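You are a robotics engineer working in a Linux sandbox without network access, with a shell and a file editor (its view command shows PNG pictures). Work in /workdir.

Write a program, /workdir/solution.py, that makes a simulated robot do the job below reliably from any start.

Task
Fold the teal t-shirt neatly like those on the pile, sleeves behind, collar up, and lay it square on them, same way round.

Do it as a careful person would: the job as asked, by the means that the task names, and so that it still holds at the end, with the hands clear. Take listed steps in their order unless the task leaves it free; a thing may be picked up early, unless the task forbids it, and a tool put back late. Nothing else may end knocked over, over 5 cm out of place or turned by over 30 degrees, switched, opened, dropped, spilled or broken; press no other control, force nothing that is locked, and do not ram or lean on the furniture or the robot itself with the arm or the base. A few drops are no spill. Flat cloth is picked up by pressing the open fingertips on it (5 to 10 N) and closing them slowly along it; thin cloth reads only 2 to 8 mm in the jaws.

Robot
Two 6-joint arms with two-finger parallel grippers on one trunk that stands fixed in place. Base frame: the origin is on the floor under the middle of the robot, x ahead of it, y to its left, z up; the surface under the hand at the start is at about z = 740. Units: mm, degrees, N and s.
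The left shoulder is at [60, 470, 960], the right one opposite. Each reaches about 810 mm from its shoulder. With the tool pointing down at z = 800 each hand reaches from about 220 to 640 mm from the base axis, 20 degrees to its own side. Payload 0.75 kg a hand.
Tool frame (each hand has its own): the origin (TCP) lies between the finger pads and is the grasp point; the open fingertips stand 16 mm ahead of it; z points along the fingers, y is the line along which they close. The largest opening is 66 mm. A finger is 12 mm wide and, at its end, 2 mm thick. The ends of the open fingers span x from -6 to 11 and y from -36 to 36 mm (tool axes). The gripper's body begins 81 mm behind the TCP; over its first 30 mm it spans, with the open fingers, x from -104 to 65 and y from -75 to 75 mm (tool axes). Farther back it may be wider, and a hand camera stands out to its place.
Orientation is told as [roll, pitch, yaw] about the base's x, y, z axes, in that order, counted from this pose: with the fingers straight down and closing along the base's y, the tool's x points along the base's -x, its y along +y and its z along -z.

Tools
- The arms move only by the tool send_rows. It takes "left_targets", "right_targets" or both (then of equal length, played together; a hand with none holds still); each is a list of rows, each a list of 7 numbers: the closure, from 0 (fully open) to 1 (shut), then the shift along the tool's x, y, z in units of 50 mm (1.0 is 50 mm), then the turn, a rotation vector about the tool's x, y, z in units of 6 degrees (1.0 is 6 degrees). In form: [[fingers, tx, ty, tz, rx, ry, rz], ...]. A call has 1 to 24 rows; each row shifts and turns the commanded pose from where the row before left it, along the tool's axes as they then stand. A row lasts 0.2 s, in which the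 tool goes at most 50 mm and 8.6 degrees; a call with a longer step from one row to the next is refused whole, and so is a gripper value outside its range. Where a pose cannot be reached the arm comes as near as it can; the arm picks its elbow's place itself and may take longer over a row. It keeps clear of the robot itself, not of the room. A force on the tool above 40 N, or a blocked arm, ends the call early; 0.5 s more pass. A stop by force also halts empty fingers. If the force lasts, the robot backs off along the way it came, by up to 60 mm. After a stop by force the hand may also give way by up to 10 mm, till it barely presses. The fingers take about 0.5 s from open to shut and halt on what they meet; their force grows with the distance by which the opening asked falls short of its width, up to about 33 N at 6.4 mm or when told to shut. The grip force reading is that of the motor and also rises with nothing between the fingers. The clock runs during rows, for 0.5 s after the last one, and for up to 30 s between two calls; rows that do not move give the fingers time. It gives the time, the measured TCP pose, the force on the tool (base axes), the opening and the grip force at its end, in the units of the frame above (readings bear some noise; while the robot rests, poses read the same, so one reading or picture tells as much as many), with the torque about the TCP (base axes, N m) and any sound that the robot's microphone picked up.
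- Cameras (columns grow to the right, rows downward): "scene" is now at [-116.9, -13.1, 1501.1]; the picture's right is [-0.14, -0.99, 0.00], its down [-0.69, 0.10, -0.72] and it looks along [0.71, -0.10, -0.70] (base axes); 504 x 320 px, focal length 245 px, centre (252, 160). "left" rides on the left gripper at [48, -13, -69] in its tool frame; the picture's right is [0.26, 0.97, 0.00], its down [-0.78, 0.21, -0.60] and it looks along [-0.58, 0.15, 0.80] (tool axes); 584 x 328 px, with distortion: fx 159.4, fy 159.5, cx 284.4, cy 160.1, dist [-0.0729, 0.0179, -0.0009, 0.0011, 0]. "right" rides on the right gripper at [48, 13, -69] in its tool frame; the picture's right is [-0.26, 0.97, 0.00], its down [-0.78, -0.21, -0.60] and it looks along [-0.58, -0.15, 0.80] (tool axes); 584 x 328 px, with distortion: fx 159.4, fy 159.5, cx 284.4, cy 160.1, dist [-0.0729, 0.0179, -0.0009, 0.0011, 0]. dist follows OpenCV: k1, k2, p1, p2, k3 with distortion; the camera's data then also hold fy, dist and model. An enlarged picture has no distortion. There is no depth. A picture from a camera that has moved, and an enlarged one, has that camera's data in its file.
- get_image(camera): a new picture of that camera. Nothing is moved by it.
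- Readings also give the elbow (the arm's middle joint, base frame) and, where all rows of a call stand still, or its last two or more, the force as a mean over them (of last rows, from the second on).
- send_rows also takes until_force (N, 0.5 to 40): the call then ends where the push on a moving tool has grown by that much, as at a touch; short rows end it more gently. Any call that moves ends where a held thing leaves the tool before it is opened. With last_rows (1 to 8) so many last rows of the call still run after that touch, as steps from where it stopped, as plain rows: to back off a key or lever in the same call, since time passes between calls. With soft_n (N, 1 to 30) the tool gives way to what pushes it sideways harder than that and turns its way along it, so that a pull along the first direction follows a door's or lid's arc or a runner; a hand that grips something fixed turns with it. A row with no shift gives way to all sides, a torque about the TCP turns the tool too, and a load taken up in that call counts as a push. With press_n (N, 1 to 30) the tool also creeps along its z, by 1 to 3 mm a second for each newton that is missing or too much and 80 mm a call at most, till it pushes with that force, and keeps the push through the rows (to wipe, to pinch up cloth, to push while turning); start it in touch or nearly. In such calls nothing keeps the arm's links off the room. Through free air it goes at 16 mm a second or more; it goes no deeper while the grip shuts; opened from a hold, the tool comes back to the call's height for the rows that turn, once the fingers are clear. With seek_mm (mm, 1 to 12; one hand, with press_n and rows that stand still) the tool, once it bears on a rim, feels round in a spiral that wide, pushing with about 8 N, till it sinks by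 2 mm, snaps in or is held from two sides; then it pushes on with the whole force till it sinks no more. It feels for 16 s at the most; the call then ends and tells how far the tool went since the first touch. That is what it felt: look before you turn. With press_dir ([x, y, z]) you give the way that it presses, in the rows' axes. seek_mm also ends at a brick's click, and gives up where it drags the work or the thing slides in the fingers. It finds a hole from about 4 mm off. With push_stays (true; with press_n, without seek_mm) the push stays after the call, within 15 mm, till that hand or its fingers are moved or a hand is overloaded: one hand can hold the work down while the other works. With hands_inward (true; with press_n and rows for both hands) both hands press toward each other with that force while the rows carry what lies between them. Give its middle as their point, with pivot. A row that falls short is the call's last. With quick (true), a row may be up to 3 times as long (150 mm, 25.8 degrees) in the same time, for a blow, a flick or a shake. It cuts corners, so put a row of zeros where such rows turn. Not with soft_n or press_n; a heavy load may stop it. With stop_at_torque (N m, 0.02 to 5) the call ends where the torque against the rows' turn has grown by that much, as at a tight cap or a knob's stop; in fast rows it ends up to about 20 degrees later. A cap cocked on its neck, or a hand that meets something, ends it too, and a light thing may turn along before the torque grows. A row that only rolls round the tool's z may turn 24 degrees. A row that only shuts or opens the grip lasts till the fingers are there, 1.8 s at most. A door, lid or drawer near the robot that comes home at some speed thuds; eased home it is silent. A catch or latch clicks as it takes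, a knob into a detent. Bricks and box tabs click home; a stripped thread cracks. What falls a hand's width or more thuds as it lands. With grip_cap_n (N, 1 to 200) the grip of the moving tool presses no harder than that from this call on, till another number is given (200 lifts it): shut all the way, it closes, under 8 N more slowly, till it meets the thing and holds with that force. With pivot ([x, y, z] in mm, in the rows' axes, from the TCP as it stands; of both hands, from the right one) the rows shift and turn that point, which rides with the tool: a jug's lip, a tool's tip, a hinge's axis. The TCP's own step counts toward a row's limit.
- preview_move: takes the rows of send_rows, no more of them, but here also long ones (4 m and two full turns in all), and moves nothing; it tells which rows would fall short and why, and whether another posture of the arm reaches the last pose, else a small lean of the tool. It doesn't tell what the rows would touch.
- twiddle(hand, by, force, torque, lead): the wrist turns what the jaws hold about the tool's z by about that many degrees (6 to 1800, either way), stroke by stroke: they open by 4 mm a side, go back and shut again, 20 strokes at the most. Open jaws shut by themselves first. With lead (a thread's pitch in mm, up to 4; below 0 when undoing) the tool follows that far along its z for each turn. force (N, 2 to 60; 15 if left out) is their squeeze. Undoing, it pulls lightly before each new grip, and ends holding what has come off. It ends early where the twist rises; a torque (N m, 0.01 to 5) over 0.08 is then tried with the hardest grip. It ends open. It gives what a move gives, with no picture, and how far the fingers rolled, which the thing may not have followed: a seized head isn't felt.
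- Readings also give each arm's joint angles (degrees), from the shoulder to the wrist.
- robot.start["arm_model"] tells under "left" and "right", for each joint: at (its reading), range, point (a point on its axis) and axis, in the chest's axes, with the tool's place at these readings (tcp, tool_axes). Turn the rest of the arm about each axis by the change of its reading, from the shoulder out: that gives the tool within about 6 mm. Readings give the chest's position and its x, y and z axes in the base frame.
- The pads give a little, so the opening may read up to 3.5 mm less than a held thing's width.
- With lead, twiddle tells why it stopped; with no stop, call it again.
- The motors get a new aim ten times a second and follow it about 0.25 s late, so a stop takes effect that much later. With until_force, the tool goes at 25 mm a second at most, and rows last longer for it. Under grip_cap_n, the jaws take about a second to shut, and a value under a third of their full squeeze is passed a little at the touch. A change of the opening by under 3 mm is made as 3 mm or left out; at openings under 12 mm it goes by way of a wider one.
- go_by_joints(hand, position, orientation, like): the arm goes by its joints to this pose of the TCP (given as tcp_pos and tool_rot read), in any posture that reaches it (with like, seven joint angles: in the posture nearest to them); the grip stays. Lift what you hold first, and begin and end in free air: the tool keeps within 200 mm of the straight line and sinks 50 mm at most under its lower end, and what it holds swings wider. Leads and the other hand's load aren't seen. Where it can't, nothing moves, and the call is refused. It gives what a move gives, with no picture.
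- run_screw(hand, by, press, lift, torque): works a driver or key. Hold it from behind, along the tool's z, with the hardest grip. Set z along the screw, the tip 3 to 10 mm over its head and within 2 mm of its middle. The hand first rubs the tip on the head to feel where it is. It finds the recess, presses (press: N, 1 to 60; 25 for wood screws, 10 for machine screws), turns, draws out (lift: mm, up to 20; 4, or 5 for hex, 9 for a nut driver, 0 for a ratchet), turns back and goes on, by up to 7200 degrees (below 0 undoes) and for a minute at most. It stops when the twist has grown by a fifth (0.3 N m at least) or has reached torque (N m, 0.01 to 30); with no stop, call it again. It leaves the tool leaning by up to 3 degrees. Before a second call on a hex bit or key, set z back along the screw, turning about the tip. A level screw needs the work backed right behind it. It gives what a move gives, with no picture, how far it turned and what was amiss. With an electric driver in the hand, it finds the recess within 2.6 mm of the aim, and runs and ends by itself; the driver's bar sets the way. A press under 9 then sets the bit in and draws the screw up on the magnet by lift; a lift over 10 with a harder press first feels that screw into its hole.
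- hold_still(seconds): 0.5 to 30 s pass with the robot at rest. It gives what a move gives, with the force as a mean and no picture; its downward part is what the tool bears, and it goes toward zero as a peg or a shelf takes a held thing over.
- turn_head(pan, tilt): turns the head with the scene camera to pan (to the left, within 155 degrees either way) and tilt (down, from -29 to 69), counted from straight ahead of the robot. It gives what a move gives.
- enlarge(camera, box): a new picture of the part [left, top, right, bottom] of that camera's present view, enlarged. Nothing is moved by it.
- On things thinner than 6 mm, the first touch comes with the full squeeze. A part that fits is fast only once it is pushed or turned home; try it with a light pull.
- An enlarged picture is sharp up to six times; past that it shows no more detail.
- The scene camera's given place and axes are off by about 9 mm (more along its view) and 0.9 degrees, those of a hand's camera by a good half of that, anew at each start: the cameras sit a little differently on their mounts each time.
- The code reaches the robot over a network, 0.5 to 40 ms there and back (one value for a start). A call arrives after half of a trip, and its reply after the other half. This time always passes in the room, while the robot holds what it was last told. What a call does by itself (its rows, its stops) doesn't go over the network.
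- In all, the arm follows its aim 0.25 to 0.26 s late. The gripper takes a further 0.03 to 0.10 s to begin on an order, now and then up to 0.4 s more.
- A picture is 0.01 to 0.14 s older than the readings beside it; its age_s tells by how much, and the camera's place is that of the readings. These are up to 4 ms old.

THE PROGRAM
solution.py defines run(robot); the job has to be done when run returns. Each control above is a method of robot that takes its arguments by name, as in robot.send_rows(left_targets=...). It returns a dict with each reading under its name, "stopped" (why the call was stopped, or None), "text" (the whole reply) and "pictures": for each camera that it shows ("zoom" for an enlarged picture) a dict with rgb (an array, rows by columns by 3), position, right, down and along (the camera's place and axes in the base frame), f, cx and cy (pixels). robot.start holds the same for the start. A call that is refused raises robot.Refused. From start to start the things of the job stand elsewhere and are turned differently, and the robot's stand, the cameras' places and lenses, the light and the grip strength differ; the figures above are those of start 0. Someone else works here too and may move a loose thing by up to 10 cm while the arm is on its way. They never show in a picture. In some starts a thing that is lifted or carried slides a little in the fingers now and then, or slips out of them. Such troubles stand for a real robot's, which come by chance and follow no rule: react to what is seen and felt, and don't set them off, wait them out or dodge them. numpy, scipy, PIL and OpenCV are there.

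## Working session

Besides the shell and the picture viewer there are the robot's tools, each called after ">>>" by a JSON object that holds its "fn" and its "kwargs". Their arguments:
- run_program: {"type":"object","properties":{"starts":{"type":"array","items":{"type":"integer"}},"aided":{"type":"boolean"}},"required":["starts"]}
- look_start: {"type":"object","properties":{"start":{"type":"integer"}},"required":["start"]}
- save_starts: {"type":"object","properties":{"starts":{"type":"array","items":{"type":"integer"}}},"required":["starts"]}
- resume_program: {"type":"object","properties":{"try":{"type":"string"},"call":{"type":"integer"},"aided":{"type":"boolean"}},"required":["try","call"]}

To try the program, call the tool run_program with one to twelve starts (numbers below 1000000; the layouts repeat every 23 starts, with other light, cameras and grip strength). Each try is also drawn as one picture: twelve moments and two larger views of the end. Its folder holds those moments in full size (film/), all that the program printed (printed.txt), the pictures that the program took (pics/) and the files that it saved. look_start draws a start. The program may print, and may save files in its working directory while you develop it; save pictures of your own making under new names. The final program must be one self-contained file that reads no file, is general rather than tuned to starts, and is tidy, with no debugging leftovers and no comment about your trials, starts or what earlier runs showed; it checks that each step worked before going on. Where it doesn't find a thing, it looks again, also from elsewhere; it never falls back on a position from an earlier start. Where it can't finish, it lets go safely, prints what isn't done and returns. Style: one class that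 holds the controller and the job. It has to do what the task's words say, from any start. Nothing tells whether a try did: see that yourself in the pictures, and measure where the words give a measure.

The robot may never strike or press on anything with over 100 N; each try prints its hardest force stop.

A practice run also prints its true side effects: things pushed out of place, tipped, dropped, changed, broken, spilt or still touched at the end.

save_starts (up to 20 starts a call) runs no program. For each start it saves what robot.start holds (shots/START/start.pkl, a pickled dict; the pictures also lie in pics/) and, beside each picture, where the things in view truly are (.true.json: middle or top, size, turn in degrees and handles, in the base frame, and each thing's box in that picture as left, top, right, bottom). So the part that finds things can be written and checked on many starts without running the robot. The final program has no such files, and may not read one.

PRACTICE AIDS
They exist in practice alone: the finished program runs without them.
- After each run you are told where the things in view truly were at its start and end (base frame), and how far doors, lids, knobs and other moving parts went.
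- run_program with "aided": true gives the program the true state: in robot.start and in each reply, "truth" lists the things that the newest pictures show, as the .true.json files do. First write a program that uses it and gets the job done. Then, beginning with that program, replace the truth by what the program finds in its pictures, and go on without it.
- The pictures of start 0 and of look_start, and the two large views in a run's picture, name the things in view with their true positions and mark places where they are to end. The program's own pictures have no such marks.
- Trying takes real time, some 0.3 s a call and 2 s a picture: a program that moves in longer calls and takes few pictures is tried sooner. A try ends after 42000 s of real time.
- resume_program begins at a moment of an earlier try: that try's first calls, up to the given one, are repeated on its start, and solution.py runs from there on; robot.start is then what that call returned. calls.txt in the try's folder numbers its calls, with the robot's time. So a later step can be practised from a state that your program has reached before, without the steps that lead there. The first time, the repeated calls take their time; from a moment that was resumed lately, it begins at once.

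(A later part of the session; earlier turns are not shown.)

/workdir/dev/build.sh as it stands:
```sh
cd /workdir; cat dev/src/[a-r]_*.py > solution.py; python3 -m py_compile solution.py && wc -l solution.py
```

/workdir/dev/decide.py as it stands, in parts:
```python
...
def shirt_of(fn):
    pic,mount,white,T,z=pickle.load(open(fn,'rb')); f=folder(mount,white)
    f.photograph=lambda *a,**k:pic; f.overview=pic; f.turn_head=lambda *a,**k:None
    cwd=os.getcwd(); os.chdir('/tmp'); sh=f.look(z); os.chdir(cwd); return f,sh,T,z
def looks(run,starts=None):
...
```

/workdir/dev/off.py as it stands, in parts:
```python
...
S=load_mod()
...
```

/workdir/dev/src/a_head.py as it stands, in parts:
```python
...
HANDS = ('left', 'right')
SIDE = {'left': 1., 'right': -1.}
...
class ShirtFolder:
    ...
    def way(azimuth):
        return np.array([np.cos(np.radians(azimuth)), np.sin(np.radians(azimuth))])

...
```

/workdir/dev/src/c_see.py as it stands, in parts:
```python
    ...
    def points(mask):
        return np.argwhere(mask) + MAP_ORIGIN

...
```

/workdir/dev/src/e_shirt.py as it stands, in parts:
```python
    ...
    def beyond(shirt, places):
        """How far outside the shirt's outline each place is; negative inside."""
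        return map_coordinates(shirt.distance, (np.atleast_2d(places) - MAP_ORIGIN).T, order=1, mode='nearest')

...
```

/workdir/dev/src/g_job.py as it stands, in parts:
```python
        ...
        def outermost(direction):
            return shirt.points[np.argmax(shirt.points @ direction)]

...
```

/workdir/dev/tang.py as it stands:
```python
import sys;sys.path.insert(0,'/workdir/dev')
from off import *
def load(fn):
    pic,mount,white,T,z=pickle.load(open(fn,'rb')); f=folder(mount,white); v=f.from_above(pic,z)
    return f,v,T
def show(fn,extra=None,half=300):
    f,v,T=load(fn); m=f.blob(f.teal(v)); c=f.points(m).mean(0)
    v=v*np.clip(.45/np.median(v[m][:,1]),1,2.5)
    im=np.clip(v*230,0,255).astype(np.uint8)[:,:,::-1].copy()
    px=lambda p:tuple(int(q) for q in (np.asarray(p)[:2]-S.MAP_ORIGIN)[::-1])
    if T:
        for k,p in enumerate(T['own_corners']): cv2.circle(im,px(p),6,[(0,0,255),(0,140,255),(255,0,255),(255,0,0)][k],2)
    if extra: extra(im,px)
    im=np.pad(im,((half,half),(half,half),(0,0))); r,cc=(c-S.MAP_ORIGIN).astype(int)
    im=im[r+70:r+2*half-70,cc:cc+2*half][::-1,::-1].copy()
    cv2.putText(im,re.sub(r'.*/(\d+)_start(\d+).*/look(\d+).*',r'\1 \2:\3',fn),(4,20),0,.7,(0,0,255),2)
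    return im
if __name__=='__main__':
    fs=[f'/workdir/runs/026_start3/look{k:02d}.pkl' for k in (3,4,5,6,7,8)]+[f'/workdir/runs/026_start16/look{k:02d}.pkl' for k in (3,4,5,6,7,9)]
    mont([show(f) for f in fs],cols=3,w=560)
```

```bash
cd /workdir; cat dev/src/g_job.py; cat dev/decide.py
```

```text
    # ---------------------------------------------------------------- shaking the shirt out

    def pairs(self, shirt, flat):
        """Places for both hands to hang the shirt by, the most promising first, each pair with its kind.

        Hung by its hem or by its sleeves a shirt falls smooth. Where neither shows, one end of the last
        hold is paired with a tip that then hung free, which leads from corner to corner.
        """
        def either_way(*places):
            return [(dict(zip(hands, places)), 'tips') for hands in (HANDS, HANDS[::-1])]

        def outermost(direction):
            return shirt.points[np.argmax(shirt.points @ direction)]

        ahead, left = self.frame(flat.azimuth)
        if flat.mean < 9 and flat.end < HEM + 18:
            hem = [flat.origin + flat.end * ahead + SIDE[h] * BODY * (left if shirt.front_up else -left) for h in HANDS]
            yield dict(zip(HANDS, hem)), 'hem'
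            yield dict(zip(HANDS[::-1], hem)), 'crossed hem'
        if flat.mean < 9 and flat.end < HEM + 90:
            yield from either_way(outermost(.3 * ahead + left), outermost(.3 * ahead - left))
        hem = [outermost([-1, SIDE[h]]) for h in HANDS]
        straight = np.abs(self.beyond(shirt, np.linspace(*hem, 12))).max() < 22
        if straight and abs(np.linalg.norm(hem[0] - hem[1]) - 2 * BODY) < 45 and len(shirt.points) > 80000:
            yield dict(zip(HANDS, hem)), 'hem'
        tips = self.tips(shirt)
        if self.ends:
            aside = np.abs((tips[:, :2] - self.ends[0]) @ self.way(self.azimuth(self.ends[1] - self.ends[0]) + 90))
            for tip, end in itertools.product(tips[np.argsort(-aside - 3 * tips[:, 2])][:2, :2], self.ends):
                if min(np.linalg.norm(tip - self.ends, axis=1)) > 90:
                    yield from either_way(tip, end)
        tips = tips[tips[:, 2] > 8]
        if len(tips) < 2:
            tips = np.array([[*outermost(self.way(azimuth)), 0] for azimuth in range(0, 360, 15)])
        apart = np.linalg.norm(tips[:, None, :2] - tips[:, :2], axis=-1) + tips[:, 2] + tips[:, 2:]
        yield from either_way(*tips[list(np.unravel_index(np.argmax(apart), apart.shape)), :2])

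    def grasp(self, shirt, pair, kind):
        """Poses for pinching the shirt just inside a pair of places, or None."""
        places = {h: self.ground(self.inset(shirt, place, h)) for h, place in pair.items()}
        across = places['left'] - places['right']
        if across[1] < -60 or np.linalg.norm(across) < 120:
            return None
        return self.stand(places, self.azimuth(across) - 90 * (kind != 'tips'), .4)

    def pull(self, shirt, pair):
        """Pulls the one of two places that is worse to get at toward where its hand reaches well."""
        places = dict(zip(HANDS, sorted(pair.values(), key=lambda place: -place[1])))
        needy = max(HANDS, key=lambda h: np.linalg.norm(places[h] - SHOULDER[h][:2]))
        goal = np.array([400, self.lane() + (160 if needy == 'left' else -90)])
        for place in np.linspace(places[needy], goal, 12):
            hand = min(HANDS, key=lambda h: np.linalg.norm(place - SHOULDER[h][:2]))
            place = self.ground(self.inset(shirt, place, hand))
            poses = self.stand({hand: place}, 0, 0)
            if poses:
                by = goal - place[:2]
                by *= min(1, 130 / np.linalg.norm(by))
                if self.pinch(poses):
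                    self.move(*[{hand: self.pose(hand, place + [*share * by, height], poses[hand][1])}
                                for share, height in ((.2, 30), (.5, 35), (.8, 30), (1, 14))], step=30)
                    self.release()
                return

    def hang(self, poses, kind):
        """Pinches the shirt, hangs it up and stretches it. False, with the hands parked, if that fails."""
        if not self.pinch(poses):
            return False
        raised = {'x': 380, 'y': self.lane(), 'z': TABLE + 440, 'azimuth': 90, 'half': self.bar()[4] + 4}
        if self.carry({'x': 400, 'z': TABLE + 220}, raised) and self.stretch(*((210, 260) if kind == 'tips' else (130, 156))):
            return True
        return self.let_go(False)

    def lay_out(self, away):
        """Draws the hanging shirt out over the table, away from the robot or toward it. True if that went well."""
        half = self.bar()[4] - 3
        drop = float(np.interp(half, [160, 215], [395, 285]))
        y = self.lane(half)
        if away:
            first, last = 200, min(300 + drop, 60 + np.sqrt(705 ** 2 - (y - half + 470) ** 2))
        else:
            first, last = min(700, 60 + np.sqrt(750 ** 2 - (y - half + 470) ** 2)), self.near + 32
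        ahead = np.sign(last - first)
        return (self.carry({'x': first, 'y': y, 'z': TABLE + drop + 35, 'half': half})
                and self.carry({'z': TABLE + drop + 5}, {'x': last - 35 * ahead, 'z': TABLE + 30}, {'x': last, 'z': TABLE + 10}))

    def change_hands(self):
        """Sets the held hem down crosswise and hangs the shirt up again with each hand at the other's corner."""
        y = max(-40, self.lane() - 135)
        laid = self.carry({'x': 400, 'y': 190, 'z': TABLE + 400, 'azimuth': 0, 'half': self.bar()[4] - 3},
                          {'z': TABLE + 190 - y}, {'y': y + 30, 'z': TABLE + 30}, {'y': y, 'z': TABLE + 10})
        pair = {h: self.aim[other][0][:2] for h, other in zip(HANDS, HANDS[::-1])}
        poses = self.let_go(laid) and self.grasp(self.look(), pair, 'hem')
        return poses and self.hang(poses, 'hem')

    def shake_out(self, shirt, flat):
        """Takes the shirt a step nearer to lying smooth, with its front up and its collar far."""
        for pair, kind in self.pairs(shirt, flat):
            poses = self.grasp(shirt, pair, kind)
            if poses:
                break
        else:
            self.pull(shirt, pair)
            return
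        self.log('shake', kind, pair, len(self.ends))  #DEV
        if self.hang(poses, kind) and (kind != 'crossed hem' or self.change_hands()):
            laid = self.lay_out(away=kind == 'tips')
            ends = [self.aim[h][0][:2] for h in pair]
            self.ends = ends if self.let_go(laid) else []

    def take_off(self):
        """Lifts the shirt off the pile by its collar end and sets it down on the table."""
        place = self.inset(self.look(PACKET_LEVEL - 8), self.pile[0] + 100 * self.way(self.pile[1]), 'right')
        poses = self.stand({'right': self.ground(place)}, self.pile[1], .2)
        if poses and self.pinch(poses):
            self.set_down()

    # ---------------------------------------------------------------- folding

    def crease_grasp(self, shirt, flat):
        """Poses at both ends of the cross crease; None unless the shirt lies smooth, front up and collar far."""
        if not (shirt.front_up and abs(flat.azimuth) < 20 and flat.mean < 5.5 and flat.worst < 22 and flat.end < HEM + 18):
            return None
        ahead, left = self.frame(flat.azimuth)
        below = flat.origin + (CREASE - 30) * ahead         # clear of the sleeves
        places = {h: self.edge(shirt, below, flat.azimuth + 90 * SIDE[h]) + 30 * ahead - (self.depth() + 1) * SIDE[h] * left for h in HANDS}
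        return self.stand({h: np.append(place, TABLE) for h, place in places.items()}, flat.azimuth + 90, 1)

    def fold_across(self, poses):
        """Hangs the shirt from its middle and lays it down with the hem half under and the collar to the right."""
        if self.pinch(poses):
            self.let_go(self.carry({'z': TABLE + 120}, {'x': 420, 'y': 50, 'z': TABLE + 290, 'azimuth': 70})
                        and self.stretch(138, 160)
                        and self.carry({'x': 418, 'y': -110, 'azimuth': 0, 'z': TABLE + 275, 'half': self.bar()[4] - 3})
                        and self.carry({'z': TABLE + 215}, {'y': -20, 'z': TABLE + 172}, {'y': 150, 'z': TABLE + 40},
                                       {'y': 195, 'z': TABLE + 12}, step=35))

    def side_grasp(self, shirt, halved):
        """Poses at both ends of the left fold line; None unless the shirt lies neatly halved with its collar to the right."""
        if not (shirt.front_up and abs(halved.azimuth + 90) < 20 and halved.mean < 4.5 and halved.worst < 22 and abs(halved.end - CREASE) < 26):
            return None
        ahead, left = self.frame(halved.azimuth)
        line = halved.origin + FOLD * left
        places = {'left': self.edge(shirt, line, halved.azimuth + 180) + (self.depth() - 1) * ahead,
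                  'right': line + (COLLAR - 29 - self.depth()) * ahead}
        return self.stand({h: np.append(place, TABLE) for h, place in places.items()}, halved.azimuth, 1.5)

    def fold_onto_pile(self, poses, halved):
        """Hangs the halved shirt from its left fold line and lays it on the pile with both sides under. True if it did."""
        left, right = (poses[h][0][:2] for h in HANDS)
        along = ((left + right) / 2 - halved.origin) @ self.way(halved.azimuth) - (COLLAR + halved.end) / 2 + 10
        half = np.linalg.norm(left - right) / 2

        def over(across, height):
            middle, azimuth = self.pile
            return dict(zip('xy', middle + np.array([along, across]) @ self.frame(azimuth)),
                        z=TABLE + PILE_HEIGHT + height, azimuth=azimuth + 180)

        if not self.pinch(poses, apart=3):
            return False
        held = self.carry({'x': 460, 'z': TABLE + 150}, {'x': 420, 'y': 100, 'z': TABLE + 375})
        if self.variant:
            held = held and self.stretch(half + 2, half + 14) and self.carry({'half': self.bar()[4] + 3})
        else:
            self.aim = {h: (np.append(self.measured(h)[0][:2], place[2]), axes) for h, (place, axes) in self.aim.items()}
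            held = held and self.carry({'half': half + 10}, step=15)
        self.truth = self.robot.enlarge(camera='scene', box=[170, 70, 300, 200]).get('truth', []); self.log('hanging', half, self.true('teal'))  #DEV
        self.find_pile()
        return self.let_go(held and self.out_of_reach(*self.pile) < 30
                           and self.carry(over(75, 330))
                           and self.carry(over(58, 308), over(-48, 218), step=25)
                           and self.carry(over(-113, 150), step=25)
                           and self.carry(over(-60, 124), over(15, 56), step=25)
                           and self.carry(over(32, 42), over(75, 22), step=25))

    def fold(self):
        """Works the shirt from however it lies until it is laid on the pile, looking before each step."""
        for _ in range(24):
            shirt = self.look()
            if self.beyond(shirt, self.pile[0]) < 50:
                self.take_off()
                continue
            halved, flat = self.fit(shirt, CREASE), self.fit(shirt, HEM)
            if poses := self.side_grasp(shirt, halved):
                if not self.fetch_pile(shirt) and self.fold_onto_pile(poses, halved):
                    return
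            elif poses := self.crease_grasp(shirt, flat):
                self.fold_across(poses)
            else:
                self.find_pile()
                self.shake_out(shirt, flat)
        raise RuntimeError('the t-shirt could not be folded')

    # ---------------------------------------------------------------- the job

    def job(self):
        """Folds the shirt, again if it comes out badly, and puts the pile back. Returns what is left wrong."""
        self.park()
        self.calibrate()
        self.find_pile()
        for _ in range(4):
            self.fold()
            packet = self.packet()
            faults = self.faults(packet)
            if not faults:
                break
        offset, turn = self.frame(packet.azimuth) @ (self.pile[0] - packet.middle), self.pile[1] - packet.azimuth

        def follow_pile():
            seen = self.packet()
            self.pile = seen.middle + offset @ self.frame(seen.azimuth), seen.azimuth + turn

        back = self.return_pile(follow_pile)
        return [f'the t-shirt is on the pile, but {fault}' for fault in faults] + ['the pile is not back in its place'] * (not back)

    def run(self):
        self.variant = int(self.robot.start['left_tcp_pos'][0] * 10) // 4 % 2; self.log('variant', self.variant)  #DEV
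        try:
            undone = self.job()
        except (RuntimeError, self.robot.Refused) as trouble:
            undone = [str(trouble)]
            with suppress(RuntimeError, self.robot.Refused):
                self.set_down()
                if self.home:
                    self.return_pile(self.find_pile, self.look())
        for what in undone:
            print('Not done:', what)
import sys;sys.path.insert(0,'/workdir/dev')
from neat import *
import tang,time
def shirt_of(fn):
    pic,mount,white,T,z=pickle.load(open(fn,'rb')); f=folder(mount,white)
    f.photograph=lambda *a,**k:pic; f.overview=pic; f.turn_head=lambda *a,**k:None
    cwd=os.getcwd(); os.chdir('/tmp'); sh=f.look(z); os.chdir(cwd); return f,sh,T,z
def looks(run,starts=None):
  for d in sorted(glob.glob(f'/workdir/runs/{run}_*'),key=lambda d:int(re.search(r'start(\d+)',d)[1])):
    s=int(re.search(r'start(\d+)',d)[1])
    if starts and s not in starts: continue
    ends=[];pile=None
    for l in open(d+'/log.txt'):
        m=re.search(r'\] pile (\[.*?\]) (\S+)',l)
        if m: pile=(np.array(ast.literal_eval(m[1])),float(m[2]))
        if '] carried' in l: ends=[np.array(ast.literal_eval(m)[:2],float) for m in re.findall(r'[lr] (\[[-\d, ]+\]) err',l)]
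        m=re.search(r'\] look (\d+)',l)
        if m: yield s,f'{d}/look{int(m[1]):02d}.pkl',pile,ends; ends=[]
if __name__=='__main__':
  ims=[]; last=None
  for s,fn,pile,ends in looks(sys.argv[1],[int(v) for v in sys.argv[2].split(',')] if len(sys.argv)>2 else None):
    f,sh,T,z=shirt_of(fn); f.pile=pile; f.ends=ends
    if z>770: continue
    t=time.time(); halved,flat=f.fit(sh,S.CREASE),f.fit(sh,S.HEM); poses=f.side_grasp(sh,halved); kind='S'
    if not poses: poses=f.crease_grasp(sh,flat); kind='X'
    if not poses:
        for pair,kind in f.pairs(sh,flat):
            poses=f.grasp(sh,pair,kind)
            if poses: break
        else: kind='pull'
    if s!=last: print(f'\n{s}:',end=' '); last=s
    print(kind+('' if time.time()-t<3 else f'({time.time()-t:.0f}s)'),end=', ')
    if len(sys.argv)>2:
        def extra(im,px):
            for h,(p,a) in (poses or {}).items(): cv2.line(im,px(p[:2]-23*a[:2,1]),px(p[:2]+23*a[:2,1]),(0,255,0) if h=='left' else (0,255,255),4)
        im=tang.show(fn,extra); cv2.putText(im,kind,(4,50),0,.9,(0,0,255),2); ims.append(im)
  if ims: mont(ims,cols=6,w=280)
```

```bash
cd /workdir; cat dev/src_026/g_job.py | head -120; cat dev/neat.py; cat dev/tang.py; cat dev/mock2.py
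```

```text
    # ---------------------------------------------------------------- the job

    def corners(self, shirt, end):
        """The left and the right tip at the near (-1) or far (1) end of the shirt, or the two farthest apart (0)."""
        tips = self.tips(shirt)
        tips = tips[tips[:, 2] > 8]
        heap = len(shirt.points) < 50000
        if len(tips) < 2 or end and not heap:
            tips = np.c_[shirt.points[::7], np.zeros(len(shirt.points[::7]))]
        if end:
            return [tips[np.argmax(SIDE[h] * tips[:, 1] + end * (.35 if heap else 1) * tips[:, 0] + 2 * tips[:, 2].clip(0, 25)), :2] for h in HANDS]
        tips = tips[::len(tips) // 300 + 1]
        apart = np.linalg.norm(tips[:, None, :2] - tips[:, :2], axis=-1) + tips[:, 2] + tips[:, 2:]
        return sorted(tips[list(np.unravel_index(np.argmax(apart), apart.shape)), :2], key=lambda tip: -tip[1] - .2 * tip[0])

    def pull(self, shirt, places):
        """Pulls the one of two places that is worse to get at toward where its hand reaches well."""
        needy = max(HANDS, key=lambda h: np.linalg.norm(places[h] - SHOULDER[h]))
        goal = np.array([400, self.lane + (160 if needy == 'left' else -90)])
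        for place in np.linspace(places[needy][:2], goal, 12):
            hand = min(HANDS, key=lambda h: np.linalg.norm(place - SHOULDER[h][:2]))
            place = np.append(self.inset(shirt, place, 16, hand), TABLE)
            poses = self.stand({hand: place}, 0, 0)
            if poses:
                by = goal - place[:2]
                by *= min(1, 130 / np.linalg.norm(by))
                if self.pinch(poses):
                    self.move(*[{hand: self.pose(hand, place + [*share * by, height], poses[hand][1])}
                                for share, height in ((.2, 30), (.5, 35), (.8, 30), (1, 14))], step=30)
                    self.release()
                return

    def hang(self, shirt, tips, span, z=TABLE):
        """Hangs the shirt up by its left and right tip and stretches it; span is the least and most half width."""
        places = {h: np.append(self.inset(shirt, tip, 17 + self.misses % 3 * 5, h), z) for h, tip in zip(HANDS, tips)}
        poses = self.stand(places, self.azimuth(places['left'] - places['right']) - 90, .3 * (len(shirt.points) > 50000))
        if poses is None:
            self.pull(shirt, places)
            return False
        if not self.pinch(poses):
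            self.misses += 1
            return False
        raised = {'x': 380, 'y': self.lane, 'z': TABLE + 440, 'azimuth': 90, 'half': self.bar()[4] + 4}
        if self.carry({'x': 400, 'z': z + 220}, raised) and self.stretch(*span):
            return True
        self.set_down()
        return False

    def let_go(self, laid):
        self.release() if laid else self.set_down()
        return laid

    def lay_out(self, away):
        """Draws the hanging shirt out over the table, away from the robot or toward it."""
        half = self.bar()[4] - 3
        drop = float(np.interp(half, [160, 215], [395, 285]))
        y = max(self.lane, self.clear + half + 25)
        if away:
            first, last = 200, min(300 + drop, 60 + np.sqrt(705 ** 2 - (y - half + 470) ** 2))
        else:
            first, last = min(700, 60 + np.sqrt(750 ** 2 - (y - half + 470) ** 2)), self.near + 32
        ahead = np.sign(last - first)
        return self.let_go(self.carry({'x': first, 'y': y, 'z': TABLE + drop + 35, 'half': half})
                           and self.carry({'z': TABLE + drop + 5}, {'x': last - 35 * ahead, 'z': TABLE + 30}, {'x': last, 'z': TABLE + 10}))

    def change_hands(self):
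        """Sets the held edge down crosswise and takes it up again with each hand at the other's place."""
        y = max(-40, self.clear + 25)
        laid = self.carry({'x': 400, 'y': 190, 'z': TABLE + 400, 'azimuth': 0, 'half': self.bar()[4] - 3},
                          {'y': y + 30, 'z': TABLE + 35}, {'y': y, 'z': TABLE + 10})
        tips = [self.aim[h][0][:2] for h in HANDS[::-1]]
        return self.let_go(laid) and self.hang(self.look(), tips, (130, 156))

    def spread(self):
        """Shakes the shirt out until it lies smooth, with its front up and its collar far; None if it won't."""
        end = None
        for _ in range(12):
            shirt = self.look()
            flat = self.fit(shirt, HEM)
            front_up = len(shirt.printed) > 2500
            if flat.mean < 9 and flat.end < HEM + 55:
                if front_up and abs(flat.azimuth) < 20 and flat.mean < 5.5 and flat.worst < 22 and flat.end < HEM + 18:
                    return shirt, flat
                hem = flat.origin + np.array([[flat.end, BODY], [flat.end, -BODY]])[::1 if front_up else -1] @ self.frame(flat.azimuth)
                crossed = hem[0, 1] < hem[1, 1]
                if self.hang(shirt, hem[::-1] if crossed else hem, (130, 156)) and (not crossed or self.change_hands()):
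                    self.lay_out(away=False)
                end = None
            elif end is None:
                if self.hang(shirt, self.corners(shirt, -(len(shirt.points) < 50000)), (210, 260)) and self.lay_out(away=True):
                    end = -1
            elif self.hang(shirt, self.corners(shirt, end), (130, 260)):
                self.lay_out(away=False)
                end = None
        return None

    def fold_across(self, shirt, flat):
        """Hangs the shirt from its middle and lays it down with the hem half under and the collar to the right."""
        ahead, left = self.frame(flat.azimuth)
        middle = flat.origin + CREASE * ahead
        places = {h: np.append(self.edge(shirt, middle - 30 * ahead, flat.azimuth + 90 * SIDE[h]) + 30 * ahead - 18 * SIDE[h] * left, TABLE) for h in HANDS}
        poses = self.stand(places, flat.azimuth + 90, 1)
        if not (poses and self.pinch(poses)):
            return False
        return self.let_go(self.carry({'z': TABLE + 120}, {'x': 420, 'y': 50, 'z': TABLE + 290, 'azimuth': 70})
                           and self.stretch(138, 160)
                           and self.carry({'x': 418, 'y': -110, 'azimuth': 0, 'z': TABLE + 275, 'half': self.bar()[4] - 3})
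                           and self.carry({'z': TABLE + 215}, {'y': -20, 'z': TABLE + 172}, {'y': 150, 'z': TABLE + 40}, {'y': 195, 'z': TABLE + 12}, step=35))

    def fold_onto_pile(self, shirt, halved, pile):
        """Hangs the halved shirt from its left fold line and lays it on the pile, both sides under."""
        ahead, left = self.frame(halved.azimuth)
        line = halved.origin + FOLD * left
        places = {'left': self.edge(shirt, line, halved.azimuth + 180) + 16 * ahead, 'right': line + (COLLAR - 46) * ahead}
        poses = self.stand({h: np.append(place, TABLE) for h, place in places.items()}, halved.azimuth, 1.5)
        opening, force, options = self.variant
        if not (poses and self.pinch(poses, opening, force, **options)):
            return False
        middle, azimuth = pile
        along = (np.mean(list(places.values()), 0) - halved.origin) @ ahead - (COLLAR + halved.end) / 2 + 3
import sys;sys.path.insert(0,'/workdir/dev')
from off import *
import ast
def shirt_of(fn):
    pic,mount,white,T,z=pickle.load(open(fn,'rb')); f=folder(mount,white)
    class R:
        def get_image(s,camera): return {'pictures':{'scene':pic}}
    f.robot=R(); f.photograph=lambda *a,**k:pic; f.overview=pic; f.turn_head=lambda *a,**k:None
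    cwd=os.getcwd(); os.chdir('/tmp'); sh=f.look(z); os.chdir(cwd); return f,sh,T
def packets(run):
    for d in sorted(glob.glob(f'/workdir/runs/{run}_*'),key=lambda d:int(re.search(r'start(\d+)',d)[1])):
        L=open(d+'/log.txt').read().split('\n'); last=None
        for i,l in enumerate(L):
            m=re.search(r'\] pile (\[.*?\]) (\S+)',l)
            if m: last=(np.array(ast.literal_eval(m[1])),float(m[2]))
            if '] packet' in l and last is not None:
                n=int([k for k in L[:i] if '] look' in k][-1].split('look ')[1].split()[0]); yield d,f'{d}/look{n:02d}.pkl',last; last=None
if __name__=='__main__':
  ims=[]
  for run in sys.argv[1:]:
    for d,fn,pile in packets(run):
        f,sh,T=shirt_of(fn); mid,az,size=f.rectangle(sh.points); az=pile[1]+f.wrap(az-pile[1],90); F=f.frame(az)
        loc=(sh.points-mid)@F.T; pr=(sh.printed-mid)@F.T; size=np.ptp(loc,axis=0)
        out=[]
        for ax,sg in ((0,1),(0,-1),(1,1),(1,-1)):
            b=np.round(loc[:,1-ax]/4).astype(int); prof=np.array([(sg*loc[b==k,ax]).max() for k in range(int(-size[1-ax]*.4/4),int(size[1-ax]*.4/4)+1)])
            out.append((sg*loc[:,ax]).max()-np.median(prof))
        g=np.log(cv2.GaussianBlur(sh.view[...,2],(0,0),2)+1e-3); band=np.abs(g-cv2.GaussianBlur(g,(0,0),6))
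        pm=np.zeros(S.MAP_SHAPE,np.uint8); idx=(sh.printed-S.MAP_ORIGIN).astype(int); pm[idx[:,0],idx[:,1]]=1
        inner=(sh.distance<-16)&(cv2.dilate(pm,f.disc(14))==0)
        txt=f"{d[-11:].replace('_start',':').lstrip('/')} {size.round().astype(int)} fill {len(loc)/size.prod():.2f} out {np.round(out).astype(int)} print {len(pr)} {pr.mean(0).round()} ext {(np.percentile(pr,99,0)-np.percentile(pr,1,0)).round()} wr {band[inner].mean()*100:.1f} {(band[inner]>.05).mean():.2f}"
        print(txt)
        M=np.array([[-F[1,1],-F[0,1],0],[-F[1,0],-F[0,0],0]]); c=(mid-S.MAP_ORIGIN)[::-1]; M[:,2]=c-M[:,:2]@[150,150]
        v=sh.view*np.clip(.5/np.median(sh.view[sh.mask][:,1]),1,3); im=cv2.warpAffine(np.clip(v*230,0,255).astype(np.uint8)[:,:,::-1],M,(300,300),flags=cv2.WARP_INVERSE_MAP|cv2.INTER_LINEAR)
        q=pile[0]+6*f.way(pile[1])+np.array([[1,1],[1,-1],[-1,-1],[-1,1]])*[114.5,94.5]@f.frame(pile[1]); q=150-((q-mid)@F.T)[:,::-1]
        cv2.polylines(im,[q.round().astype(int)],True,(0,255,255),1); cv2.putText(im,txt.split(' ')[0],(3,14),0,.5,(0,0,255),1); ims.append(im)
  mont(ims,cols=min(5,len(ims)),w=330)
import sys;sys.path.insert(0,'/workdir/dev')
from off import *
def load(fn):
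    pic,mount,white,T,z=pickle.load(open(fn,'rb')); f=folder(mount,white); v=f.from_above(pic,z)
    return f,v,T
def show(fn,extra=None,half=300):
    f,v,T=load(fn); m=f.blob(f.teal(v)); c=f.points(m).mean(0)
    v=v*np.clip(.45/np.median(v[m][:,1]),1,2.5)
    im=np.clip(v*230,0,255).astype(np.uint8)[:,:,::-1].copy()
    px=lambda p:tuple(int(q) for q in (np.asarray(p)[:2]-S.MAP_ORIGIN)[::-1])
    if T:
        for k,p in enumerate(T['own_corners']): cv2.circle(im,px(p),6,[(0,0,255),(0,140,255),(255,0,255),(255,0,0)][k],2)
    if extra: extra(im,px)
    im=np.pad(im,((half,half),(half,half),(0,0))); r,cc=(c-S.MAP_ORIGIN).astype(int)
    im=im[r+70:r+2*half-70,cc:cc+2*half][::-1,::-1].copy()
    cv2.putText(im,re.sub(r'.*/(\d+)_start(\d+).*/look(\d+).*',r'\1 \2:\3',fn),(4,20),0,.7,(0,0,255),2)
    return im
if __name__=='__main__':
    fs=[f'/workdir/runs/026_start3/look{k:02d}.pkl' for k in (3,4,5,6,7,8)]+[f'/workdir/runs/026_start16/look{k:02d}.pkl' for k in (3,4,5,6,7,9)]
    mont([show(f) for f in fs],cols=3,w=560)
import sys;sys.path.insert(0,'/workdir/dev')
from mock import *
def go(pile,pics,method):
    os.chdir('/tmp'); m=Mock(); f=S.ShirtFolder(m); f.sketch=lambda *a,**k:None
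    f.say=lambda t:print('  ',t,*[(np.round(f.aim[h][0]).tolist(),round(np.degrees(np.arccos(min(1,-f.aim[h][1][2,2]))))) for h in S.HANDS],round(f.gap(f.aim))) if t=='carried' else None
    f.log=lambda *a:print(f'[{m.t:.0f}]',*[np.round(v).tolist() if isinstance(v,(np.ndarray,float)) else v for v in a][:8]) if a[0]!='look' else None
    m.pic=pics[0][0]; f.calibrate=lambda:None; st={'p':pile}
    f.find_pile=lambda around=None:st['p']
    plan=f.plan_push
    def planned(p,cost,usable):
        rec=[]
        def c2(mi,az):
            c=cost(mi,az); rec.append((mi,az)); return c
        arc=plan(p,c2,usable)
        if arc:
            n=len(arc[0])-1
            cand=[(mi[n],az[n]) for mi,az in rec if len(az)>1 and abs(f.wrap(az[n]-arc[1][n],90))<1e-6 and abs(f.wrap(az[0]-arc[1][0],90))<1e-6]
            st['p']=min(cand,key=lambda q:cost(q[0][None],np.array([q[1]]))[0]); print('   pile ->',st['p'][0].round(),round(st['p'][1]))
        return arc
    f.plan_push=planned
    look=f.look; it=iter(pics)
    def nxt(*a,**k):
        m.pic,f.mount,f.white=next(it,pics[-1])[:3]; f.overview=m.pic
        return look(*a,**k)
    f.look=nxt; f.return_pile=lambda find:True; f.variant=(46,5,{}); f.park(); getattr(f,method)(); print('time',m.t,'calls',m.calls)
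if __name__=='__main__':
    L=lambda p:pickle.load(open('/workdir/runs/'+p,'rb'))
    seq=lambda s,*n:[L(f'025_start{s}/look{k:02d}.pkl') for k in n]
    import time;t=time.time()
    go((np.array([323.,-269.]),-15.),seq(2,2)+seq(10,2)+seq(1,3)+seq(2,5)+seq(9,6)+seq(1,5)+seq(1,5)+seq(1,4,5,5,9),'run'); print(time.time()-t)
```

```bash
cd /workdir; cat dev/sum.py dev/looks.py dev/hang.py dev/rev.py dev/fin.py dev/pushes.py dev/mont.py; ls runs | tail -30; ls shots
```

```text
import sys,glob,re
run=sys.argv[1]; pat=sys.argv[2]; w=int(sys.argv[3]) if len(sys.argv)>3 else 60
only=sys.argv[4].split(',') if len(sys.argv)>4 else None
for d in sorted(glob.glob(f'/workdir/runs/{run}_*'),key=lambda d:int(d.split('start')[1])):
    s=d.split('start')[1]
    if only and s not in only: continue
    try: L=[l.strip() for l in open(d+'/log.txt') if re.search(pat,l)]
    except FileNotFoundError: continue
    print(f'{s}:',' ; '.join(re.sub(r'^\[(\d+)s \d+r\] ',r'\1 ',l).replace('.0,',',').replace(', ',',')[:w] for l in L))
import sys;sys.path.insert(0,'/workdir/dev')
from off import *
def one(fn,x=(200,740),y=(-200,380),gain=230,auto=0):
    pic,mount,white,T,z=pickle.load(open(fn,'rb')); f=folder(mount,white); v=f.from_above(pic,z)
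    m=f.blob(f.teal(v)); c=f.points(m).mean(0)
    if auto: x=(c[0]-auto,c[0]+auto); y=(c[1]-auto,c[1]+auto)
    elif c[1]<-60 or c[1]>230: y=(c[1]-290,c[1]+290)
    v=v*np.clip(.42/np.median(v[m][:,1]),1,2)
    return draw(v,x,y,text=re.sub(r'.*start(\d+)/look(\d+).*',r'\1:\2',fn),gain=gain)
if __name__=='__main__':
    run=sys.argv[1]; w=int(sys.argv[3]); sel=sys.argv[4] if len(sys.argv)>4 else ':'
    starts=sys.argv[2].split(',') if sys.argv[2]!='all' else sorted((d.split('start')[1] for d in glob.glob(f'/workdir/runs/{run}_*')),key=int)
    auto=int(sys.argv[6]) if len(sys.argv)>6 else 0
    rows=[[one(fn,auto=auto) for fn in eval(f"sorted(glob.glob('/workdir/runs/{run}_start{s}/look*.pkl'))[{sel}]")] for s in starts]
    if len(sys.argv)>5: mont([i for r in rows for i in r],cols=int(sys.argv[5]),w=w)
    else:
        n=max(map(len,rows)); mont([im for r in rows for im in r+[r[0]*0]*(n-len(r))],cols=n,w=w)
import sys,glob,re;sys.path.insert(0,'/workdir/dev')
from mont import mont
run=sys.argv[1]; fs=[]
for s in sys.argv[2].split(','):
    d=f'/workdir/runs/{run}_start{s}'
    T=[float(re.match(r'\[(\d+)s',l)[1]) for l in open(d+'/log.txt') if sys.argv[3] in l]
    L=[float(l.split()[1]) for l in open(d+'/calls.txt') if 'enlarge' in l]
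    Z=sorted(glob.glob(d+'/pics/*zoom.png'))
    for t in T: fs.append(Z[min(range(len(L)),key=lambda i:abs(L[i]-t))])
mont(fs,cols=int(sys.argv[4]),w=int(sys.argv[5]))
import sys;sys.path.insert(0,'/workdir/dev')
from neat import *
for d,fn,pile in packets(sys.argv[1]):
    f,sh,T=shirt_of(fn); F=f.frame(pile[1]); loc=(sh.points-pile[0])@F.T; pr=((sh.printed-pile[0])@F.T).mean(0)
    L=open(d+'/log.txt').read().split('\n'); n=int(fn[-6:-4]); j=[k for k,l in enumerate(L) if f'] look {n} ' in l][0]; i=[k for k,l in enumerate(L[:j]) if 'hanging' in l][-1]
    C=[[np.array(ast.literal_eval(m)) for m in re.findall(r'[lr] (\[[-\d, ]+\]) err',l)] for l in L[i+1:j] if 'carried' in l]
    rel=lambda p:[*np.round((p[:2]-pile[0])@F.T).astype(int).tolist(),int(p[2]-782)]
    e=lambda a:(int(loc[np.abs(loc[:,0]-a)<3,1].max()),int(loc[np.abs(loc[:,0]-a)<3,1].min()))
    rev=min(C,key=lambda c:rel(c[0])[1])
    print(d[-2:],'rev',rel(rev[0]),rel(rev[1]),'end',rel(C[-1][0]),rel(C[-1][1]),'| edges crease',e(-85),'mid',e(-10),'collar',e(55),'along',loc[:,0].min().round(),loc[:,0].max().round(),'print',pr.round())
import re,ast,sys,glob,numpy as np,cv2
for d in sorted(glob.glob(f'/workdir/runs/{sys.argv[1]}_*'),key=lambda d:int(re.search(r'start(\d+)',d)[1])):
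    L=open(d+'/log.txt').read().split('\n')
    I=[i for i,l in enumerate(L) if '] packet' in l]
    if not I: continue
    i=I[0]; T=ast.literal_eval('{'+L[i-1].split('{',1)[1])
    m=re.search(r'packet (\[.*?\]) (\S+) (\[.*?\]) fill (\S+)',L[i]); mid=np.array(ast.literal_eval(m[1]))
    p=[l for l in L[:i] if '] pile' in l][-1]; q=re.search(r'pile (\[.*?\]) (\S+)',p); R=ast.literal_eval('{'+p.split('{')[1].split('}')[0]+'}') if '{' in p else {'centre':ast.literal_eval(q[1]),'yaw':float(q[2])-90}
    a=np.radians(R['yaw']+90); F=np.array([[np.cos(a),np.sin(a)],[-np.sin(a),np.cos(a)]]); c=np.array(R['centre'][:2])
    loc=lambda q:np.round((np.array(q)[...,:2]-c)@F.T).astype(int).tolist()
    print(d.split('start')[1],'pile az',R['yaw']+90,'seen',loc(mid),round((float(m[2])-R['yaw']-90+45)%90-45),m[3],m[4],'| true c',loc(T['centre']),'corners',loc(T['corners']),'neck',loc(T['neck']),'top',T['top_z'],'open',T['lies_open'])
import re,ast,sys,glob,numpy as np
way=lambda a:np.array([np.cos(np.radians(a)),np.sin(np.radians(a))])
wrap=lambda a,p=360:(a+p/2)%p-p/2
for d in sorted(sum((glob.glob(f'/workdir/runs/{r}_*') for r in sys.argv[1:]),[])):
    L=open(d+'/log.txt').read().split('\n'); last=None; push=None
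    for l in L:
        m=re.search(r'\] (pile|packet) (\[.*?\]) (\S+)',l)
        if m:
            now=(np.array(ast.literal_eval(m[2])),float(m[3]),m[1])
            if push and last[2]==now[2]:
                c0,c1,h0,h1=push; turn=wrap(now[1]-last[1],90); plan=h1-h0
                loc=lambda c,mid,h:np.array([(c-mid)@way(h),(c-mid)@way(h+90)])
                a=loc(c0,last[0],h0); b=loc(c1,now[0],h0+turn); e=loc(end,now[0],h0+turn)
                mid1=c1-a[0]*way(h1)-a[1]*way(h1+90); hm=(h0+h1)/2; mv=mid1-last[0]; got=now[0]-last[0]; ha=h0+turn/2
                print(d[14:],now[2],f'h {h0:.0f} len {mv@way(hm):.0f} drift {mv@way(hm+90)/(mv@way(hm)):.2f} turn {plan:.0f} off {a[1]:.0f} | got len {got@way(ha):.0f} drift {got@way(ha+90)/max(1,got@way(ha)):.2f} turn {turn:.0f} off {e[1]:.0f} depth {e[0]:.0f} err',np.round(now[0]-mid1))
            last=now; push=None
        m=re.search(r'\] push (\[.*?\]) (\[.*?\]) (\S+) (\S+)',l)
        if m: push=(np.array(ast.literal_eval(m[1])),np.array(ast.literal_eval(m[2])),float(m[3]),float(m[4]))
        if '] pushed' in l: end=np.array(ast.literal_eval(re.search(r'\| r (\[.*?\])',l)[1]))[:2]
import sys,cv2,numpy as np,glob
def mont(files,out='/workdir/pics/a.png',cols=3,w=600,label=True):
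    ims=[]
    for f in files:
        im=cv2.imread(f) if isinstance(f,str) else f
        h=int(im.shape[0]*w/im.shape[1]);im=cv2.resize(im,(w,h),interpolation=cv2.INTER_CUBIC if w>im.shape[1] else cv2.INTER_AREA)
        if label and isinstance(f,str):
            t=f.replace('/workdir/','').replace('runs/','').replace('pics/','').replace('.png','')
            cv2.putText(im,t,(4,14),0,.45,(0,0,0),3);cv2.putText(im,t,(4,14),0,.45,(0,255,255),1)
        ims.append(im)
    H=max(i.shape[0] for i in ims)
    ims=[np.pad(i,((0,H-i.shape[0]),(0,0),(0,0))) for i in ims]
    while len(ims)%cols: ims.append(np.zeros_like(ims[0]))
    cv2.imwrite(out,np.vstack([np.hstack(ims[i:i+cols]) for i in range(0,len(ims),cols)]))
if __name__=='__main__':
    mont(sys.argv[3:],cols=int(sys.argv[1]),w=int(sys.argv[2]))
019_start8
020_start0
021_start19
022_start1
023_start1
024_start1
025_start0
025_start1
025_start10
025_start13
025_start14
025_start15
025_start16
025_start2
025_start3
025_start6
025_start7
025_start9
026_start0
026_start1
026_start10
026_start13
026_start14
026_start15
026_start16
026_start2
026_start3
026_start6
026_start7
026_start9
0
1
10
11
12
13
14
15
16
17
18
19
2
3
4
5
6
7
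8
9
```

```bash
cd /workdir; python3 - <<'E'
p='dev/src/g_job.py'; s=open(p).read()
s=s.replace("""        tips = tips[tips[:, 2] > 8]
        if len(tips) < 2:
            tips = np.array([[*outermost(self.way(azimuth)), 0] for azimuth in range(0, 360, 15)])
""","""        tips = tips[tips[:, 2] > 8]
        if len(tips) < 2:
            tips = np.array([[*outermost(self.way(azimuth)), 0] for azimuth in range(0, 360, 15)])
        if len(shirt.points) < 50000:
            yield {h: tips[np.argmax(SIDE[h] * tips[:, 1] - .35 * tips[:, 0] + 2 * tips[:, 2].clip(0, 25)), :2] for h in HANDS}, 'tips'
""")
open(p,'w').write(s)
E
sh dev/build.sh; cat dev/off.py; python3 - <<'E'
import sys;sys.path.insert(0,'/workdir/dev')
from decide import *
for run in ('025','026'):
  last=None;k=0
  for s,fn,pile,ends in looks(run):
    k=k+1 if s==last else 0; last=s
    if k!=1: continue
    f,sh,T,z=shirt_of(fn)
    hem=[sh.points[np.argmax(sh.points@[-1,S.SIDE[h]])] for h in S.HANDS]
    b=f.beyond(sh,np.linspace(*hem,12))
    print(run,s,len(sh.points),round(np.linalg.norm(hem[0]-hem[1])),b.min().round(),b.max().round(),len(sh.printed))
E
```

```text
895 solution.py
"""offline access to the solution's class"""
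import sys,pickle,glob,os,re,types,numpy as np,cv2
sys.path.insert(0,'/workdir/dev')
from mont import mont
def load_mod():
    src=''.join(open(f).read() for f in sorted(glob.glob('/workdir/dev/src/[a-r]_*.py')))
    m=types.ModuleType('sol'); exec(compile(src,'sol','exec'),m.__dict__); return m
S=load_mod()
def folder(mount=None,white=None):
    class R: start=pickle.load(open('/workdir/shots/0/start.pkl','rb'))
    f=S.ShirtFolder(R); f.log=lambda *a:None; f.sketch=lambda *a,**k:None
    if mount is not None: f.mount=mount; f.white=white
    return f
def draw(view,x,y,points=(),lines=(),mask=None,text='',gain=300):
    im=np.clip(view*gain,0,255).astype(np.uint8)[:,:,::-1].copy()
    px=lambda p: tuple(int(v) for v in (np.asarray(p)[:2]-S.MAP_ORIGIN)[::-1])
    if mask is not None: cv2.drawContours(im,cv2.findContours(mask.astype(np.uint8),cv2.RETR_EXTERNAL,cv2.CHAIN_APPROX_NONE)[0],-1,(255,0,255),1)
    for l in lines: cv2.polylines(im,[np.array([px(p) for p in l])],True,(0,255,255),2)
    for p in points: cv2.circle(im,px(p),5,p[2] if len(p)>2 and isinstance(p[2],tuple) else (0,0,255),-1) if not isinstance(p,tuple) or len(p)<3 else cv2.circle(im,px(p[:2]),5,p[2],-1)
    o=S.MAP_ORIGIN.astype(int); im=cv2.copyMakeBorder(im,200,200,200,200,0)
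    im=im[int(x[0])-o[0]+200:int(x[1])-o[0]+200,int(y[0])-o[1]+200:int(y[1])-o[1]+200][::-1,::-1].copy()
    for i,t in enumerate(text.split('\n')): cv2.putText(im,t,(4,int(im.shape[1]/18*(i+1))),0,im.shape[1]/600,(0,0,160),2)
    return im
025 0 99379 316 -9.0 -1.0 906
025 1 99733 314 -10.0 -1.0 923
025 2 33938 162 -23.0 3.0 62
025 3 102736 319 -10.0 -1.0 693
025 6 33048 164 -25.0 4.0 186
025 7 100601 317 -10.0 -1.0 906
025 9 45557 195 -42.0 -1.0 9
025 10 35757 204 -31.0 4.0 123
025 13 99984 314 -11.0 -1.0 949
025 14 32039 206 -33.0 3.0 0
025 15 102043 316 -10.0 -1.0 979
025 16 102903 316 -9.0 -1.0 0
026 0 99339 315 -10.0 -1.0 873
026 1 99319 313 -10.0 -1.0 930
026 2 101058 311 -10.0 -1.0 964
026 3 59209 199 -36.0 0.0 0
026 6 102752 316 -7.0 -1.0 944
026 7 101164 318 -9.0 -1.0 929
026 9 96974 314 -11.0 -0.0 800
026 10 37898 255 -38.0 3.0 14
026 13 100350 316 -9.0 -1.0 925
026 14 98105 307 -14.0 -1.0 0
026 15 73759 299 -45.0 -1.0 278
026 16 62065 236 -32.0 -1.0 0
```

```bash
cd /workdir; python3 dev/decide.py 026 0,7,9,15,10
```

```text
0: tips, hem, X, S, S, 
7: tips, hem, X, S, S, 
9: tips, hem, X, S, S, 
10: pull, tips, hem, X, tips, 
15: tips, tips, X, S, S, 
```

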